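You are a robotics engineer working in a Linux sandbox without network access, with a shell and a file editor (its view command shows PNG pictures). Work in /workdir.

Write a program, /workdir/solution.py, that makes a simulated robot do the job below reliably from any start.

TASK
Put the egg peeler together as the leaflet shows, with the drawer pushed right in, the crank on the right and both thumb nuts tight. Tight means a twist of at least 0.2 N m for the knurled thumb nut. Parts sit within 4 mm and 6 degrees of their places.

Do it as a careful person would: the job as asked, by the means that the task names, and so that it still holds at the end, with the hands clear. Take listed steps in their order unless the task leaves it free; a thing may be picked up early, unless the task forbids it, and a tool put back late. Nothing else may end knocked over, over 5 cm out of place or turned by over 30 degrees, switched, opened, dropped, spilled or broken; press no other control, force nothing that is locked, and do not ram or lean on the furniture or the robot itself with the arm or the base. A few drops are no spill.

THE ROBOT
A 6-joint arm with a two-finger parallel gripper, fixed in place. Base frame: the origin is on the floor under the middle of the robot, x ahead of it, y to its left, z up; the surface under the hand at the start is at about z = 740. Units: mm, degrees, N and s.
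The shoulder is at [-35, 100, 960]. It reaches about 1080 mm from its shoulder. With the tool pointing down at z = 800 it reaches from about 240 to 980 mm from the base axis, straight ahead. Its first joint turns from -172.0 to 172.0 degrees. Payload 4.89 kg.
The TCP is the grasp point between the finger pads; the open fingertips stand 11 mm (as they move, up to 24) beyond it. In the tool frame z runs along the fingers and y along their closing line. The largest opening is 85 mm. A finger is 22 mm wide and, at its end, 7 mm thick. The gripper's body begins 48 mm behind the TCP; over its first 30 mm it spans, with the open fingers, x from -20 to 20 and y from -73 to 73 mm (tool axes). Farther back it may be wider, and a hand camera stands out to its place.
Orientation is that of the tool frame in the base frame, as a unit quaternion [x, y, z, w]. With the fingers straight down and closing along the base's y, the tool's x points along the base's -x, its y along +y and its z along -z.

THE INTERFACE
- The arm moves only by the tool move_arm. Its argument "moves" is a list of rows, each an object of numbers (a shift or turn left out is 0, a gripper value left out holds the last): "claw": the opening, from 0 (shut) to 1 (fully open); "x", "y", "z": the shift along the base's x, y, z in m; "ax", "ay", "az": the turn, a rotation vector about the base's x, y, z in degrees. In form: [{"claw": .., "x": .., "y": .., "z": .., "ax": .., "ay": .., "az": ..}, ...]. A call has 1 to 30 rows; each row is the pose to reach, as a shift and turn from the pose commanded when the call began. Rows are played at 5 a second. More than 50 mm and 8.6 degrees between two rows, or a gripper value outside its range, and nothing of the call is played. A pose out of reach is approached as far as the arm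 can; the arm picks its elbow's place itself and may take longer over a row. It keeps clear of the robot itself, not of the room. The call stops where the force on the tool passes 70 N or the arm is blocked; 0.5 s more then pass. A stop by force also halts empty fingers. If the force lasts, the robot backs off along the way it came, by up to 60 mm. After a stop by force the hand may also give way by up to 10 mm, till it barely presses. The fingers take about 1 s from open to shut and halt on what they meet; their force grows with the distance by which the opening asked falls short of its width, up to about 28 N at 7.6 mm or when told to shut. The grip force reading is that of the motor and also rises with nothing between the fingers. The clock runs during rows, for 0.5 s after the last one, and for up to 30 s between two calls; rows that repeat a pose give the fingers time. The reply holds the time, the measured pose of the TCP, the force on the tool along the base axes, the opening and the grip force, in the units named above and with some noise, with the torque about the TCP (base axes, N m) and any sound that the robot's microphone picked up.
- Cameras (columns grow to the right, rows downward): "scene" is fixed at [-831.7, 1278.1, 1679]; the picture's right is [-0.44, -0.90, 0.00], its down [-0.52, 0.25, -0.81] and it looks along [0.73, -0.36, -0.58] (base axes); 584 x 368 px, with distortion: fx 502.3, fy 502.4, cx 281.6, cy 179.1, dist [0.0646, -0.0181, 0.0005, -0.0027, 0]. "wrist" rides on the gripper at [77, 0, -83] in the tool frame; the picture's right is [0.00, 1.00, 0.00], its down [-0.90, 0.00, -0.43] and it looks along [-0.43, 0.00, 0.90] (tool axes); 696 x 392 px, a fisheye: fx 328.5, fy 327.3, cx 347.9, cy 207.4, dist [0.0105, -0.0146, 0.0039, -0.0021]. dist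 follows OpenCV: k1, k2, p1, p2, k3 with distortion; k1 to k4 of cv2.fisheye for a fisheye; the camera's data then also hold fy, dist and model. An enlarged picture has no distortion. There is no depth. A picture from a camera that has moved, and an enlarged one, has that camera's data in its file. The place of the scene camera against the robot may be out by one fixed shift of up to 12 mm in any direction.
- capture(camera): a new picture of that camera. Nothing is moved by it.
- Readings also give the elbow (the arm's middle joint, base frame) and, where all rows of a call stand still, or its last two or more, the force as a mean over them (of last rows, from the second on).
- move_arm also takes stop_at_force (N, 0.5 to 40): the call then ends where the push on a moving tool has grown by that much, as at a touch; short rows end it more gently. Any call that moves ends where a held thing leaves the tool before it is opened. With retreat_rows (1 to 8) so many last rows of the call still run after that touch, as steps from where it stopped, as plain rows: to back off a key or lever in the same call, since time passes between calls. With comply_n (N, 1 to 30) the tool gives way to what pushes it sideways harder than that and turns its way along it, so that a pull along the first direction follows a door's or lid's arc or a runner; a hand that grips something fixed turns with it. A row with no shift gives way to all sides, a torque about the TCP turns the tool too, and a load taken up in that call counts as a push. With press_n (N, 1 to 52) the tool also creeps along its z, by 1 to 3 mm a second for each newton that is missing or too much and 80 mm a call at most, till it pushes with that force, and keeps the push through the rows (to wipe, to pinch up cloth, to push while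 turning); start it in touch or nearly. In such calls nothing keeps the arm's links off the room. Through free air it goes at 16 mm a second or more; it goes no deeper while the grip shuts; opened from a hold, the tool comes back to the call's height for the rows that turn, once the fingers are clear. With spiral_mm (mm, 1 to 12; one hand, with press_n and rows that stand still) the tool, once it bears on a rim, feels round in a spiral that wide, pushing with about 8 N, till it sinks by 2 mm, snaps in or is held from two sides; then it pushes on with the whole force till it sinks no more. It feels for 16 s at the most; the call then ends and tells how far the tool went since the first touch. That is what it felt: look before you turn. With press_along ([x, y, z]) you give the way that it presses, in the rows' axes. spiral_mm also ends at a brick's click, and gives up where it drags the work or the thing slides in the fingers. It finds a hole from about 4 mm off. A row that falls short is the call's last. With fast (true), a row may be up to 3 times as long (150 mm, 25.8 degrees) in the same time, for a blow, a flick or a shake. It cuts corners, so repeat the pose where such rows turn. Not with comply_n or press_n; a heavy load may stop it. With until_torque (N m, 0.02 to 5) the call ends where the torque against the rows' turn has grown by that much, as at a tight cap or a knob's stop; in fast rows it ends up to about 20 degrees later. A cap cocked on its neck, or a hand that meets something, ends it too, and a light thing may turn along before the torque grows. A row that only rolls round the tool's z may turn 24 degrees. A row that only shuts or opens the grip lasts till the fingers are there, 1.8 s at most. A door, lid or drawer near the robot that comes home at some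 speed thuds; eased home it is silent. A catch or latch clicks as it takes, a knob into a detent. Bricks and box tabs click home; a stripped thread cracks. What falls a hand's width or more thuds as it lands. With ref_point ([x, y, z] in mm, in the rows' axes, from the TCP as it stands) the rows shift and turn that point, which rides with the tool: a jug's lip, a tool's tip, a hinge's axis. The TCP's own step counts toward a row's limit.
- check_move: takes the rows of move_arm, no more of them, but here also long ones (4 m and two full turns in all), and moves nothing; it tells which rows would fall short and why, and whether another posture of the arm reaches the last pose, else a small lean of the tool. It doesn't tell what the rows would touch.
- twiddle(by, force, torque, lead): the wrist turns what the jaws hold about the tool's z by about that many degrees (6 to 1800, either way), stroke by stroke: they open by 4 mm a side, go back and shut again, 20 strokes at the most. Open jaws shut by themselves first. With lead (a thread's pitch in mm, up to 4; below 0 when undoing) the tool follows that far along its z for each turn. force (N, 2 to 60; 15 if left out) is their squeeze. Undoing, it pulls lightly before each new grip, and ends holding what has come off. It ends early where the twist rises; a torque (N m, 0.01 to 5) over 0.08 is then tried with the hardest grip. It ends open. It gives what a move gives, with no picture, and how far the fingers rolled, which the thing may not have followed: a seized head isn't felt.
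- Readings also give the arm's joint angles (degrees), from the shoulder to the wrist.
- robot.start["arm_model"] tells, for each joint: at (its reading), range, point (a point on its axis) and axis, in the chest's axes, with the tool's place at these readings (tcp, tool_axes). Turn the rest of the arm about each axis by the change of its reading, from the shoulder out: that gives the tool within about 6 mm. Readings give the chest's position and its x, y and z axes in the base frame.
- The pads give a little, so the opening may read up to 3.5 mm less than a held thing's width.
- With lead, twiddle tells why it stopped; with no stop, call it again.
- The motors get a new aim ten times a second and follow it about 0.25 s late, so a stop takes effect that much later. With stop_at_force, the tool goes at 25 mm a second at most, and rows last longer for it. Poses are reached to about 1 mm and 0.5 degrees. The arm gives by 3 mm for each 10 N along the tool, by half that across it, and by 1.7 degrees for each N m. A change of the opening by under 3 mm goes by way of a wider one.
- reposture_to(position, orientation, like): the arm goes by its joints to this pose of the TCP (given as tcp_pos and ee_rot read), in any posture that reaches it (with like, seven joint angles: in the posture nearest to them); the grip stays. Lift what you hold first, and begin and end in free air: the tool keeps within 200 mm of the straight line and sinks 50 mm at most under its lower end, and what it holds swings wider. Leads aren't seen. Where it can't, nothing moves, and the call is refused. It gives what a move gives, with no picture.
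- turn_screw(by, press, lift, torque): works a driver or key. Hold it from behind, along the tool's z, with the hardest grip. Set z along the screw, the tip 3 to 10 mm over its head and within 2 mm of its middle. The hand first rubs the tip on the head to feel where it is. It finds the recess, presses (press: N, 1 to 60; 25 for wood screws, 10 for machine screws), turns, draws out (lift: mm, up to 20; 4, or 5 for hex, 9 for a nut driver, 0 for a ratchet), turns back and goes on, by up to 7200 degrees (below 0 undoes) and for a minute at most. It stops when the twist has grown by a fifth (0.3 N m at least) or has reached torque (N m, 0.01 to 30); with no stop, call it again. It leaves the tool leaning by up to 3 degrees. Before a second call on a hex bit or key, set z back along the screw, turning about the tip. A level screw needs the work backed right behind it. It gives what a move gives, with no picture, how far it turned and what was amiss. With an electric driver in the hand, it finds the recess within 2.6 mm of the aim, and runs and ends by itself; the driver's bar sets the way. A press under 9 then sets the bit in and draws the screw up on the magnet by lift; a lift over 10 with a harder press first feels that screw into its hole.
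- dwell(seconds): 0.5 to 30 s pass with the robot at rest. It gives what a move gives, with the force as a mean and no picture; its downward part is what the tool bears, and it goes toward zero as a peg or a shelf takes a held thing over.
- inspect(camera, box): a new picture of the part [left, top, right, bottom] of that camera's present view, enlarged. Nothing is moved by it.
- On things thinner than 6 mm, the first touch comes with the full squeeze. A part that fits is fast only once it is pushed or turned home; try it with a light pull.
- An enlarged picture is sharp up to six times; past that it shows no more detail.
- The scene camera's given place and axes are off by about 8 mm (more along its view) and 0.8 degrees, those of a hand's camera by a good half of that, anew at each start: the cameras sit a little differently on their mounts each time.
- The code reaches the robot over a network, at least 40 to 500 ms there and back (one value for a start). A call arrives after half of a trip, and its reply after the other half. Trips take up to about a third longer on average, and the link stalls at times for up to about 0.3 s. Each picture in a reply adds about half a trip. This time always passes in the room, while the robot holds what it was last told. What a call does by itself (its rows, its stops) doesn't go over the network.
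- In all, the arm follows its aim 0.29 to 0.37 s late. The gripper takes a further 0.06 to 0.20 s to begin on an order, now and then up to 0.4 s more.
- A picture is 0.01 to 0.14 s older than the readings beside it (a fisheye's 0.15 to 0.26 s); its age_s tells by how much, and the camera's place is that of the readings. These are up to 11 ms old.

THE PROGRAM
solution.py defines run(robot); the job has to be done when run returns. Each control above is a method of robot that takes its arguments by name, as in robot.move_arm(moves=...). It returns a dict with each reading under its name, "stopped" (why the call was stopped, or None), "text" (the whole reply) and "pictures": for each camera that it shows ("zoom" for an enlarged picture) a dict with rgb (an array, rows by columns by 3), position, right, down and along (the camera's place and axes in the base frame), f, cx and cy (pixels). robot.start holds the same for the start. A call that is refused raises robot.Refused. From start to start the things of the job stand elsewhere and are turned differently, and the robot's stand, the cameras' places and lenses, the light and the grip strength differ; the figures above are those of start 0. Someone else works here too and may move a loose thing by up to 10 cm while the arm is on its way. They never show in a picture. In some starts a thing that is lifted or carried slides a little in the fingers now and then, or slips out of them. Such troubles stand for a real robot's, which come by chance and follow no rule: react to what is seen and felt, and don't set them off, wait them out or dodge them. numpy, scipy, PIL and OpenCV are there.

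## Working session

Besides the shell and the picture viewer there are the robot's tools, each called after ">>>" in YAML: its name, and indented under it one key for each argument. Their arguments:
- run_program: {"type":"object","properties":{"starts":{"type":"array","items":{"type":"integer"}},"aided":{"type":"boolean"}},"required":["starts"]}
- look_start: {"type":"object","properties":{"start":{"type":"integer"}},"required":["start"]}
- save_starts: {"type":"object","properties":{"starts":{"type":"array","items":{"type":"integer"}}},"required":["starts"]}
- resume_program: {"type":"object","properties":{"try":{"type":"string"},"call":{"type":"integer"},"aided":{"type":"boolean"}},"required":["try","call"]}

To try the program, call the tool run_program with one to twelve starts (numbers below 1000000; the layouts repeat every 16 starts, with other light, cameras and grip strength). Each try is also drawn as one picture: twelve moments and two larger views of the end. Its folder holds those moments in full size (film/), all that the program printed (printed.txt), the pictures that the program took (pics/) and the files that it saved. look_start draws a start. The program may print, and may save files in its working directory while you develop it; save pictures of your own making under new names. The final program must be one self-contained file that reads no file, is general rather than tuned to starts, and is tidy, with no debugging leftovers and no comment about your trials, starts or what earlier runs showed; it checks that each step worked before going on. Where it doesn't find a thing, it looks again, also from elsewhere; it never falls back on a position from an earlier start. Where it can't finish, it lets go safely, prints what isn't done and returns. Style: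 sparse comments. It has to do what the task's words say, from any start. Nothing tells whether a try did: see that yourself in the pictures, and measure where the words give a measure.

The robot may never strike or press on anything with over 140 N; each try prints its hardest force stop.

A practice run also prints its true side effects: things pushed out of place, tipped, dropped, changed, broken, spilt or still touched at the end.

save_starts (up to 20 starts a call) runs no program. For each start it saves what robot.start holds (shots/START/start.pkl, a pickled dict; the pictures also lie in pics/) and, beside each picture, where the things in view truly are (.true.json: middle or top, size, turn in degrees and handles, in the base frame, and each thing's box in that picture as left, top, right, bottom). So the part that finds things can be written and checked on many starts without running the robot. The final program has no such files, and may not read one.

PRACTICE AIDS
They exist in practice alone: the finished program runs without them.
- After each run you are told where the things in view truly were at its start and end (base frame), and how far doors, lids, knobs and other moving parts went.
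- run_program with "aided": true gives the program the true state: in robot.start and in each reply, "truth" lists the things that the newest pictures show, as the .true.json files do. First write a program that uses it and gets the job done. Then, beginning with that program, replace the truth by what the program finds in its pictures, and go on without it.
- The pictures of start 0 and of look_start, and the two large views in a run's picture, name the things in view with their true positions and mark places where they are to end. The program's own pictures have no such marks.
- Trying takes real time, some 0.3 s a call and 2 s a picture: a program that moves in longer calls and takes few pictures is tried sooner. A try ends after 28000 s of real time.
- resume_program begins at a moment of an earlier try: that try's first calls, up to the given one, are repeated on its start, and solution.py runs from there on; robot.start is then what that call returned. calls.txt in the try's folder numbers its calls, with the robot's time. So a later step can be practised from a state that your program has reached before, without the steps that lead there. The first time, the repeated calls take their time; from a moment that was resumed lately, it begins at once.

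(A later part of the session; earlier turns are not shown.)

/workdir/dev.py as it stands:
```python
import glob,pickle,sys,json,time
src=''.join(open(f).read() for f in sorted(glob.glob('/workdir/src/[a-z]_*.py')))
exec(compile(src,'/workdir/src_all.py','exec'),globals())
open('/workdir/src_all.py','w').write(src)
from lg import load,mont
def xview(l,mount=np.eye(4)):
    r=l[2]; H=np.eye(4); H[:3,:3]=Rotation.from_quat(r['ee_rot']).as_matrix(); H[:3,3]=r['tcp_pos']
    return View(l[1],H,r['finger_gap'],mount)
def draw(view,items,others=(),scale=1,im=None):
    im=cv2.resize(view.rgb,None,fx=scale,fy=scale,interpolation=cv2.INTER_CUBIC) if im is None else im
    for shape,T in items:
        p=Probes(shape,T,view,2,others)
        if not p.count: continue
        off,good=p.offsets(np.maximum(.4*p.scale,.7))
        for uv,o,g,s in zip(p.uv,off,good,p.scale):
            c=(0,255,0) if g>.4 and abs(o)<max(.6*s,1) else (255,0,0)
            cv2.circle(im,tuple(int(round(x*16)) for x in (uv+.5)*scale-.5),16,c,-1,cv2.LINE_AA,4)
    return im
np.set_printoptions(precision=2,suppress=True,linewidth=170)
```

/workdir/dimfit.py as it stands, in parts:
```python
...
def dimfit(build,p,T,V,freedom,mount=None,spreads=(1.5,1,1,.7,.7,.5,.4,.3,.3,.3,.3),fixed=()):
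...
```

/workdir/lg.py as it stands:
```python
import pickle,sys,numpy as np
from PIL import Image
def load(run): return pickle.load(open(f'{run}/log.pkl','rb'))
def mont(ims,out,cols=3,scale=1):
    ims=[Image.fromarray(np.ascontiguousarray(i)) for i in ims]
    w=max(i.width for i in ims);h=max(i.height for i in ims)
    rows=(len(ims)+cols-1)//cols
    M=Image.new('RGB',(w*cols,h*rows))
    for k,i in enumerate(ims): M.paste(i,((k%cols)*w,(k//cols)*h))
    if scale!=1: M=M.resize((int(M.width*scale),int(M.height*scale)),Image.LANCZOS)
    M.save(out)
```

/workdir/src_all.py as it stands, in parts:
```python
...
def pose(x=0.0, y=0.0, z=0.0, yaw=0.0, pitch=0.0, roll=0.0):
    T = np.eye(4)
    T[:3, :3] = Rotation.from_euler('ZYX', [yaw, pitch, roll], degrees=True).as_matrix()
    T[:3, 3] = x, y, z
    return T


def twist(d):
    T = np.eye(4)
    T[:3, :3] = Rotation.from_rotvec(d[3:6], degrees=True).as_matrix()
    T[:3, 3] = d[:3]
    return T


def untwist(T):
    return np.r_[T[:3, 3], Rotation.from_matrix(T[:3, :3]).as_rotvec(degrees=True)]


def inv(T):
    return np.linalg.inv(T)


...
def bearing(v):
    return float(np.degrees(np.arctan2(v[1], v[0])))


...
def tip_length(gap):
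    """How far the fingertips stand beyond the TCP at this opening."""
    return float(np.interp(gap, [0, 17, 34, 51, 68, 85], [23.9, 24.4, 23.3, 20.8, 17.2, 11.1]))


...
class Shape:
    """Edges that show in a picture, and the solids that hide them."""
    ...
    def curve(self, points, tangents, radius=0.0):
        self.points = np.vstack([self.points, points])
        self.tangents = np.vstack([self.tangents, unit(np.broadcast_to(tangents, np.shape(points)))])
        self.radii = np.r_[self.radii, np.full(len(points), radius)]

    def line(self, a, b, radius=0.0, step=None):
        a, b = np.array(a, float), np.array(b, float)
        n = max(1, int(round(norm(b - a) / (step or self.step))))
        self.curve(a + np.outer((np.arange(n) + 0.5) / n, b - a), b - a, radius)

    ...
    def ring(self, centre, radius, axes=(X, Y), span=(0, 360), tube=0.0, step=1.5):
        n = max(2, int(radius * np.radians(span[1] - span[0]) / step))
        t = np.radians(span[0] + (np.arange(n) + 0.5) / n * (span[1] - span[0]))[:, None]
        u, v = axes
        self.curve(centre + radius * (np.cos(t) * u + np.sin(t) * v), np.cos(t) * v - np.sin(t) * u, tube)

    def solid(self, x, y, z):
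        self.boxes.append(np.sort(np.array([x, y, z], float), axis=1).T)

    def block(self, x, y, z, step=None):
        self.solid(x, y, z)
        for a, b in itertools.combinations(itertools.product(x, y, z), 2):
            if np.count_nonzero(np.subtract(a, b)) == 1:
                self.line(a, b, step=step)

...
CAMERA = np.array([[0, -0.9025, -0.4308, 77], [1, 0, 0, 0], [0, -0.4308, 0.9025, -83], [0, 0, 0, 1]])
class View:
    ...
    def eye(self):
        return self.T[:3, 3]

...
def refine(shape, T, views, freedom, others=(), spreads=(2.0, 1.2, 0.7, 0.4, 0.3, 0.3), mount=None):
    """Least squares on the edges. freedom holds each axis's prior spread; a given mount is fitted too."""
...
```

```bash
cd /workdir; cat > dim2.py <<'E'
from dimfit import *
L=load('runs/005_start6');M=np.load('mount6.npy')
def VV(n): return [xview(l,M) for l in L if l[0] in n]
ims=[]
def go(name,build,p,T,V,fr,show=(0,1),**k):
    print('==',name)
    s=build(p);T=refine(s,T,V,fr,spreads=(3,2,2,1.5,1)).T
    p,T,_=dimfit(build,p,T,V,fr,**k)
    for i in show: ims.append(draw(V[i],[(build(p),T)]))
    return p,T
def drawer(p):
    s=Shape('d',step=5.);a0,b0,r,h=p['a'],p['b'],p['r'],p['h']
    for inset in(0,p['t']):
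        for a,b in itertools.product((-1,1),repeat=2):
            st=bearing((a,b))-45;s.ring(np.array([(a0-r)*a,(b0-r)*b,h]),r-inset,span=(st,st+90),step=3)
        for a in(-1,1):
            s.line((-92,a*(b0-inset),h),(92,a*(b0-inset),h));s.line((a*(a0-inset),-53,h),(a*(a0-inset),53,h))
    for a in(-1,1):
        s.solid((-96,96),(a*(b0-p['t']),a*b0),(0,h));s.solid((a*(a0-p['t']),a*a0),(-57,57),(0,h))
        s.rod((a*(p['hx']-2),-62,p['hz']-2),(a*(p['hx']-2),-80,p['hz']-2),2,1.5)
    s.rod((-17,p['hy']+2,p['hz']-2),(17,p['hy']+2,p['hz']-2),2,1.5);s.solid((-19.5,19.5),(-82.5,-60),(15,p['hz']-.3))
    return s
go('drawer',drawer,dict(a=100,b=61,r=8,h=34,t=2.5,hx=20,hy=-83,hz=29),pose(48,613,740,138)@pose(0,11,0),VV(['drawer']),[3,3,0,0,0,2],show=(2,))
def roller(p):
    s=Shape('r','hue');s.rod((-p['l'],0,0),(p['l'],0,0),p['r'])
    for k in(-1,1): s.ring(k*p['l']*X,p['r'],(Y,Z))
    return s
go('roller',roller,dict(l=100,r=14.7),pose(-11,763,761,42),VV(['roller']),[3,3,2,0,1,2],show=(0,2))
def spiral(p):
    s=Shape('s');s.rod((p['x0'],0,0),(p['c0'],0,0),p['r'],3);s.ring(p['x0']*X,p['r']-.3,(Y,Z))
    x=np.arange(-89,90,1.);k=2*np.pi/p['pitch'];t=x*k+p['ph']/10
    s.curve(np.c_[x,p['R']*np.cos(t),HAND*p['R']*np.sin(t)],np.c_[x*0+1,-p['R']*k*np.sin(t),HAND*p['R']*k*np.cos(t)],p['w'])
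    s.block((p['c0'],p['c1']),(p['a0'],p['a1']),(-p['aw'],p['aw']),3)
    s.rod((140,p['hy'],0),(p['h1']-4,p['hy'],0),p['hr'],2);s.ring(np.array([p['h1'],p['hy'],0]),6,(Y,Z))
    return s
best=None;V=VV(['spiral'])
T0=pose(-115,912,755,33)@pose(-25,19.5,0,roll=8)
for HAND in(1,-1):
  for ph in np.arange(0,63,5.):
    p=dict(x0=-119,c0=123,c1=129,r=4,pitch=36,ph=ph,R=13,w=2,a0=-54,a1=6,aw=6,hy=-48,h1=169,hr=9)
    f=refine(spiral(p),T0,V,[2,2,1,2,1,1],spreads=(1.5,1,.5))
    if best is None or f.support>best[0]: best=(f.support,HAND,p,f.T)
print(best[:3]);HAND=best[1]
p,T=go('spiral',spiral,best[2],best[3],V,[3,3,2,3,1,2],show=(1,3),fixed=('x0',));print(Rotation.from_matrix(T[:3,:3]).as_euler('ZYX',degrees=True))
def bar(p):
    s=Shape('b',step=3.);s.block((-p['l'],p['l']),(-p['w'],p['w']),(0,p['h']))
    for x,r in((-p['x'],p['r']),(0,p['r0']),(p['x'],p['r'])): s.ring(np.array([x,0,p['h']]),r,step=1)
    return s
go('bar',bar,dict(l=65,w=9,h=16,x=55,r=3.6,r0=4.5),pose(237,523,740,31),VV(['bar']),[3,3,0,0,0,2],show=())
def nut(p):
    s=Shape('n');s.rod((0,0,3),(0,0,13),p['r'],1);s.ring(p['h']*Z,p['rt']);s.ring(p['h']*Z,p['ri'],step=1);s.ring(p['hb']*Z,p['r']);return s
go('nut',nut,dict(r=12.2,h=15,rt=11.8,ri=3.6,hb=3),pose(320,498,740),VV(['nut']),[3,3,0,0,0,0],show=(1,))
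def funnel(p):
    s=Shape('f');s.rod((0,0,p['hb']),(0,0,p['h']),p['r'],2);s.ring(p['h']*Z,p['r'],step=2.5);s.ring(p['h']*Z,p['ri'],step=2.5);s.ring(p['hb']*Z,p['r'],step=2.5);return s
go('funnel',funnel,dict(r=26.5,ri=24.5,h=66,hb=30),pose(440,517,745),VV(['funnel']),[3,3,0,2,2,0],show=(1,))
def pipe(p):
    s=Shape('p')
    for k in(-1,1):
        s.rod((k*p['x'],0,20),(k*p['x'],0,p['z']-p['b']),p['r'],2.5);s.rod((k*11,0,p['z']),(k*100,0,p['z']),p['r'])
        s.ring(np.array([k*(p['x']-p['b']),0,p['z']-p['b']]),p['b'],(k*X,Z),(0,90),p['r'])
    s.rod((0,0,62),(0,0,88),p['R'],2);s.ring(p['h']*Z,p['Rt']);s.ring(p['h']*Z,p['ri'],step=1);s.ring(p['hb']*Z,p['R']);return s
p,T=go('pipe',pipe,dict(x=112,z=67,b=12,r=4,R=10,Rt=9.7,h=89,ri=6.6,hb=60),pose(449,410,746,49),VV(['stand','pipe']),[3,3,0,3,1,2],show=(1,));print(Rotation.from_matrix(T[:3,:3]).as_euler('ZYX',degrees=True))
def guard(p):
    s=Shape('g');s.block((-p['l'],p['l']),(-p['t'],p['t']),(0,p['h']),4);return s
p,T=go('guard',guard,dict(l=100,t=2,h=75),pose(518,350,746,49),VV(['stand']),[3,3,0,3,1,2],show=(0,));print(Rotation.from_matrix(T[:3,:3]).as_euler('ZYX',degrees=True))
mont(ims,'v/a.png',3,.85)
E
python3 dim2.py
```

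```text
== drawer
pose [ 39.57 605.62 740.    -0.     0.   137.5 ] yaw 137.50 support 0.93 
a 100.08(0.06)  b 61.02(0.05)  r 8.12(0.33)  h 32.85(0.07)  t 2.44(0.05)  hx 19.93(0.09)  hy -81.99(0.63)  hz 27.01(0.35)
== roller
pose [-12.14 763.57 760.23  -0.05   0.11  41.42] yaw 41.42 support 0.89 
l 98.10(0.07)  r 15.19(0.04)
(0.4397757053375244, 1, {'x0': -119, 'c0': 123, 'c1': 129, 'r': 4, 'pitch': 36, 'ph': np.float64(15.0), 'R': 13, 'w': 2, 'a0': -54, 'a1': 6, 'aw': 6, 'hy': -48, 'h1': 169, 'hr': 9})
== spiral
pose [-146.72  915.35  754.02    7.24    1.82   33.07] yaw 33.10 support 0.53 
c0 123.90(0.27)  c1 128.07(0.25)  r 3.83(0.05)  pitch 36.49(0.05)  ph 15.89(0.36)  R 12.97(0.07)  w 1.55(0.04)  a0 -54.39(0.32)  a1 6.40(0.34)  aw 5.80(0.16)  hy -46.88(0.21)  h1 168.06(0.35)  hr 10.27(0.15)
[33.1  -0.31  7.36]
== bar
pose [235.89 523.62 740.    -0.     0.    30.69] yaw 30.69 support 0.97 
l 65.25(0.10)  w 9.08(0.04)  h 15.30(0.08)  x 55.22(0.09)  r 3.60(0.06)  r0 4.38(0.08)
== nut
pose [319.31 498.05 740.     0.    -0.    -0.  ] yaw -0.00 support 0.98 
r 12.27(0.08)  h 14.04(0.15)  rt 12.40(0.06)  ri 3.53(0.09)  hb 3.60(0.25)
== funnel
pose [439.55 517.99 745.    -0.05  -0.36   0.01] yaw 0.01 support 0.93 
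r 26.94(0.06)  ri 24.97(0.07)  h 65.51(0.09)  hb 32.14(0.24)
== pipe
pose [447.8  410.14 746.     0.07   0.12  49.16] yaw 49.16 support 0.91 
x 112.29(0.08)  z 67.64(0.06)  b 12.57(0.34)  r 3.83(0.03)  R 9.59(0.07)  Rt 9.57(0.06)  h 88.33(0.07)  ri 6.60(0.06)  hb 62.35(0.17)
[49.16  0.08  0.11]
== guard
pose [517.44 350.07 746.     0.25   0.33  49.18] yaw 49.18 support 0.84 
l 99.82(0.10)  t 1.73(0.04)  h 74.10(0.08)
[49.18  0.19  0.35]
```

View /workdir/v/a.png

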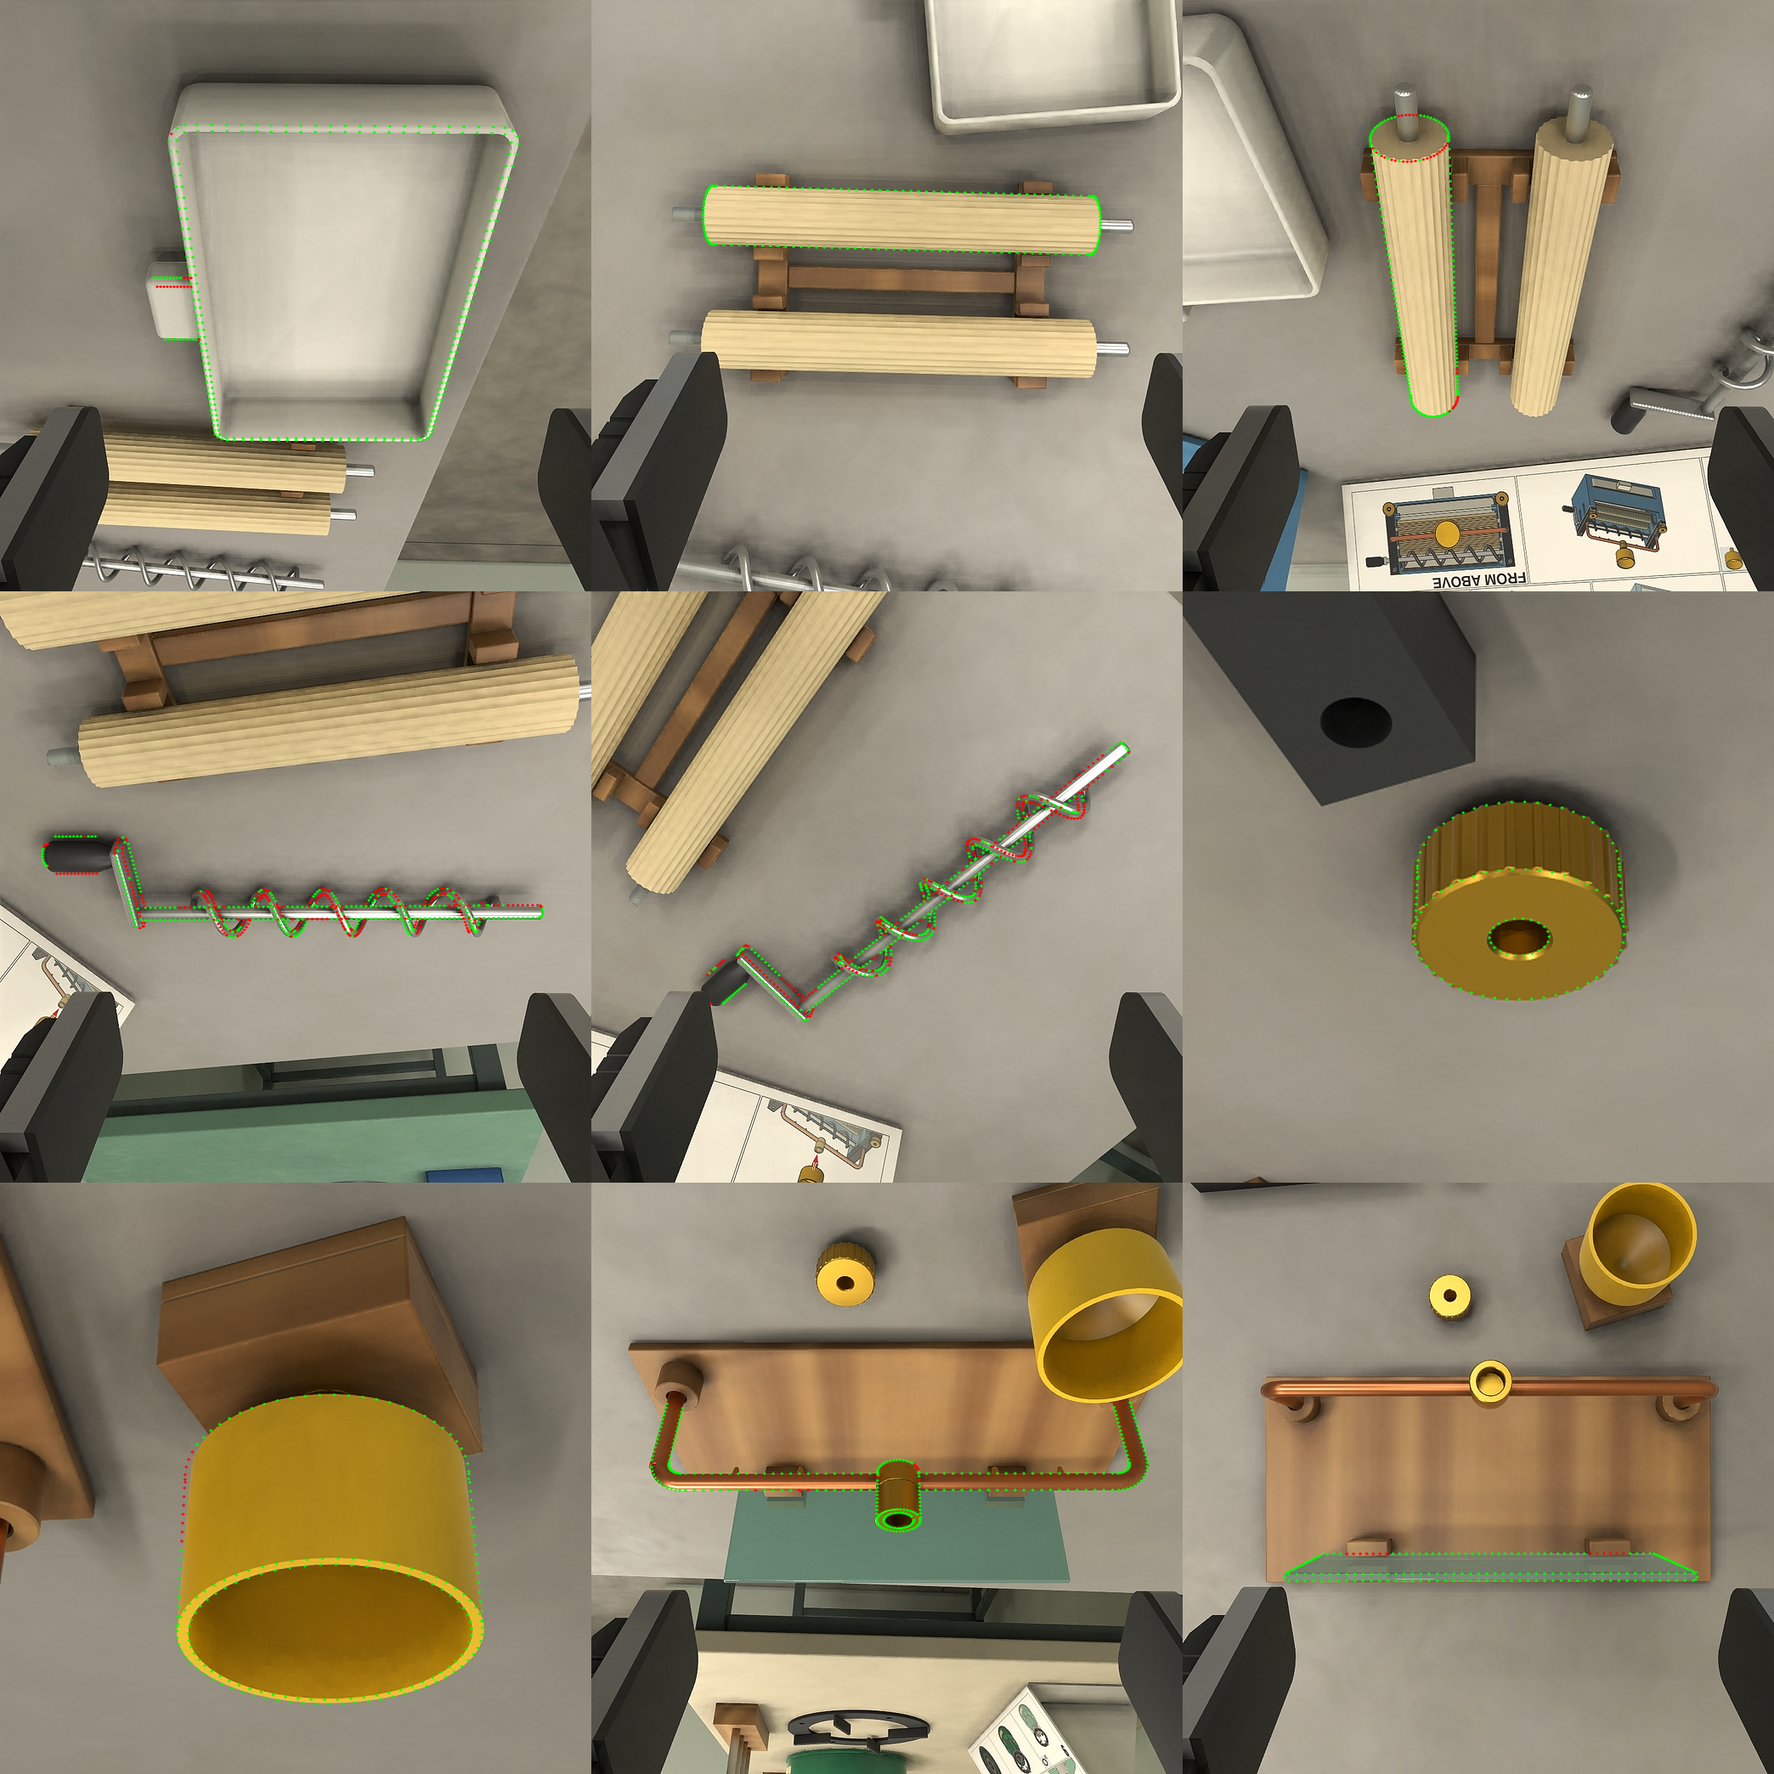

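```bash
cd /workdir; cat > dim3.py <<'E'
from dimfit import *
L=load('runs/004_start6')+load('runs/005_start6')
M=np.load('mount6.npy');T=np.load('frame6.npy')
A=np.array([untwist(inv(CAMERA)@inv(xview(l).hand)@xview(l).given) for l in L]);print(A.mean(0),A.std(0))
print('true mount vs nominal',untwist(twist(A.mean(0))@M))
V=[xview(l,M) for l in L[:43] if l[0]!='full']
p=dict(top=124,wi=103,wo=121,hd=65,ch=2.5,cz=2.5,r1=-16.5,r2=16.5,rb=80.5,sy=38.5,sb=107,sh=4.6,gx=93,gy=-41,gi=2.6,go=5.6,gb=92,gt=124,px=112,sty=-55,py=55,st=155,sr=2.9,str=2.3,pr=3,fi=-61,fo=-65,ft=97,bi=61,bo=65,bt=99,fb=47,fl=6)
p,T,M=dimfit(fb,p,T,V,[5,5,0,0,0,3],M,fixed=('wi','px','sty','py'))
L6=load('runs/006_start6')
def pads(p):
    s=Shape('p',step=1.);tip=tip_length(G)+p['dz']
    for k in(-1,1):
        s.block((p['x0'],p['x1']),(k*(G/2+p['i'])+p['y'],k*(G/2+p['o'])+p['y']),(tip-p['l'],tip))
    return s
ims=[]
for l in [L[0],L[2],L6[5],L6[7]]:
    v=xview(l,M);G=v.gap;H=v.hand;v.hand=None
    ims.append(draw(v,[(pads(dict(dz=0,x0=-11,x1=11,i=0,o=7,y=0,l=37.5)),H)],scale=2 if v.model else 1))
mont([ims[0][200:],ims[2][340:],ims[3][340:]],'v/a.png',1)
E
python3 dim3.py
```

```text
[ 0.49 -0.06  0.67  0.08 -0.03  0.06] [0.54 0.64 0.48 0.05 0.07 0.06]
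true mount vs nominal [-4.55  0.7  -1.52  0.1   0.   -0.04]
pose [331.34 728.74 740.    -0.    -0.   -89.1 ] yaw -89.10 support 0.86 [-5.06  0.69 -1.5   0.01  0.04 -0.09]
top 124.29(0.03)  wo 120.76(0.03)  hd 64.85(0.02)  ch 1.89(0.03)  cz 2.67(0.23)  r1 -16.50(0.03)  r2 16.48(0.03)  rb 80.84(0.11)  sy 38.94(0.03)  sb 107.53(0.11)  sh 4.57(0.02)  gx 91.08(0.03)  gy -40.05(0.03)  gi 2.58(0.03)  go 5.39(0.03)  gb 92.05(0.15)  gt 124.58(0.06)  st 154.44(0.09)  sr 2.90(0.03)  str 2.01(0.05)  pr 3.00(0.03)  fi -61.56(0.04)  fo -64.97(0.04)  ft 97.32(0.06)  bi 60.97(0.04)  bo 64.62(0.04)  bt 99.25(0.06)  fb 47.82(0.16)  fl 7.61(0.13)
```

View /workdir/v/a.png

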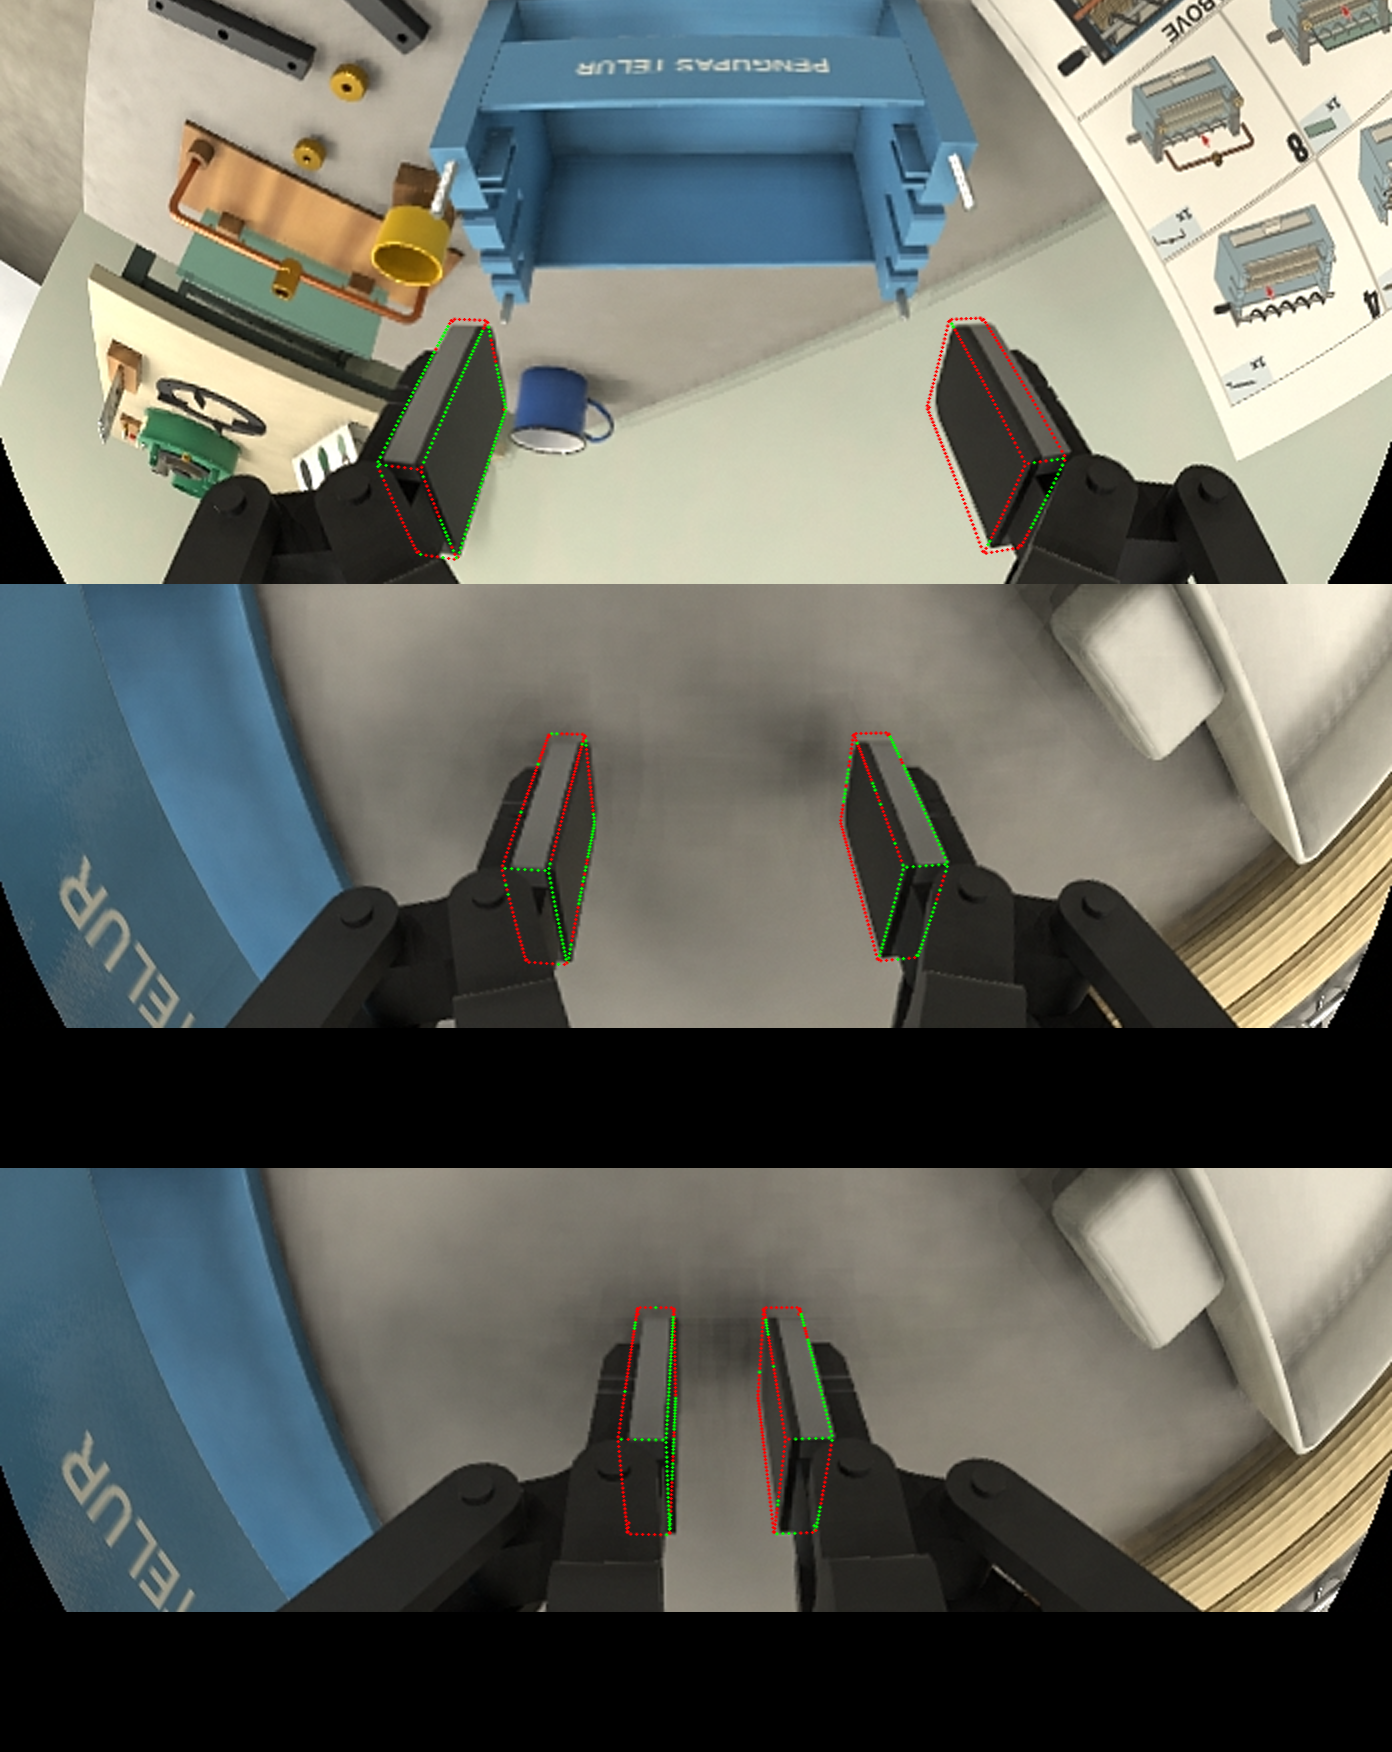

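```bash
cd /workdir; cat > t2.py <<'E'
from dev import *
L=load('runs/004_start6')+load('runs/005_start6')
V=[xview(l) for l in L]
A=np.vstack([np.c_[v.hand[:3,:3],np.eye(3)] for v in V]);b=np.concatenate([v.given[:3,3]-v.hand[:3,3] for v in V])
x=np.linalg.lstsq(A,b,rcond=None)[0];print(x,(A@x-b).std())
A=np.vstack([np.c_[v.given[:3,:3],np.eye(3)] for v in V])
x=np.linalg.lstsq(A,b,rcond=None)[0];print(x,(A@x-b).std())
for s in range(16):
    d=pickle.load(open(f'shots/{s}/start.pkl','rb'));v=xview((0,d['pictures']['wrist'],d));print(s,untwist(inv(CAMERA)@inv(v.hand)@v.given),d['pictures']['wrist']['cx'],d['pictures']['wrist']['f'],d['pictures']['wrist']['dist'])
E
python3 t2.py
```

```text
[ 76.81  -0.   -82.99  -0.78   0.65  -0.65] 0.17344146674479638
[  -0.07  -33.69 -107.92   -0.78    0.58   -0.65] 0.16977069254844057
0 [ 1.4  -1.06  0.6  -0.   -0.05 -0.04] 347.9 328.5 [ 0.01 -0.01  0.   -0.  ]
1 [ 1.1  -0.74  0.86  0.01 -0.   -0.11] 347.9 328.5 [ 0.01 -0.01  0.   -0.  ]
2 [ 0.2   0.82  1.06  0.01  0.01 -0.04] 347.9 328.5 [ 0.01 -0.01  0.   -0.  ]
3 [-0.9  -1.24  0.51  0.04  0.03 -0.04] 347.9 328.5 [ 0.01 -0.01  0.   -0.  ]
4 [-0.6  -1.34  0.25  0.04 -0.1  -0.01] 347.9 328.5 [ 0.01 -0.01  0.   -0.  ]
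5 [ 0.4  -1.56  0.48  0.04 -0.12  0.02] 347.9 328.5 [ 0.01 -0.01  0.   -0.  ]
6 [ 0.9  -1.02  0.51  0.02 -0.1  -0.  ] 347.9 328.5 [ 0.01 -0.01  0.   -0.  ]
7 [ 0.66  0.56  1.15 -0.08 -0.03  0.02] 347.9 328.5 [ 0.01 -0.01  0.   -0.  ]
8 [-1.5   0.2   1.2  -0.05 -0.03  0.02] 347.9 328.5 [ 0.01 -0.01  0.   -0.  ]
9 [-0.8   0.82  1.06 -0.01  0.    0.07] 347.9 328.5 [ 0.01 -0.01  0.   -0.  ]
10 [ 0.8  -1.34  0.25  0.04 -0.02 -0.03] 347.9 328.5 [ 0.01 -0.01  0.   -0.  ]
11 [ 1.4  -0.52  0.86  0.06 -0.01  0.02] 347.9 328.5 [ 0.01 -0.01  0.   -0.  ]
12 [ 0.1  -1.25  0.07  0.06  0.02 -0.09] 347.9 328.5 [ 0.01 -0.01  0.   -0.  ]
13 [ 1.6  -0.93  0.55  0.05 -0.04  0.08] 347.9 328.5 [ 0.01 -0.01  0.   -0.  ]
14 [ 0.9   0.33  1.16 -0.03 -0.02  0.08] 347.9 328.5 [ 0.01 -0.01  0.   -0.  ]
15 [ 0.2  -1.25  0.29  0.14 -0.01  0.  ] 347.9 328.5 [ 0.01 -0.01  0.   -0.  ]
```

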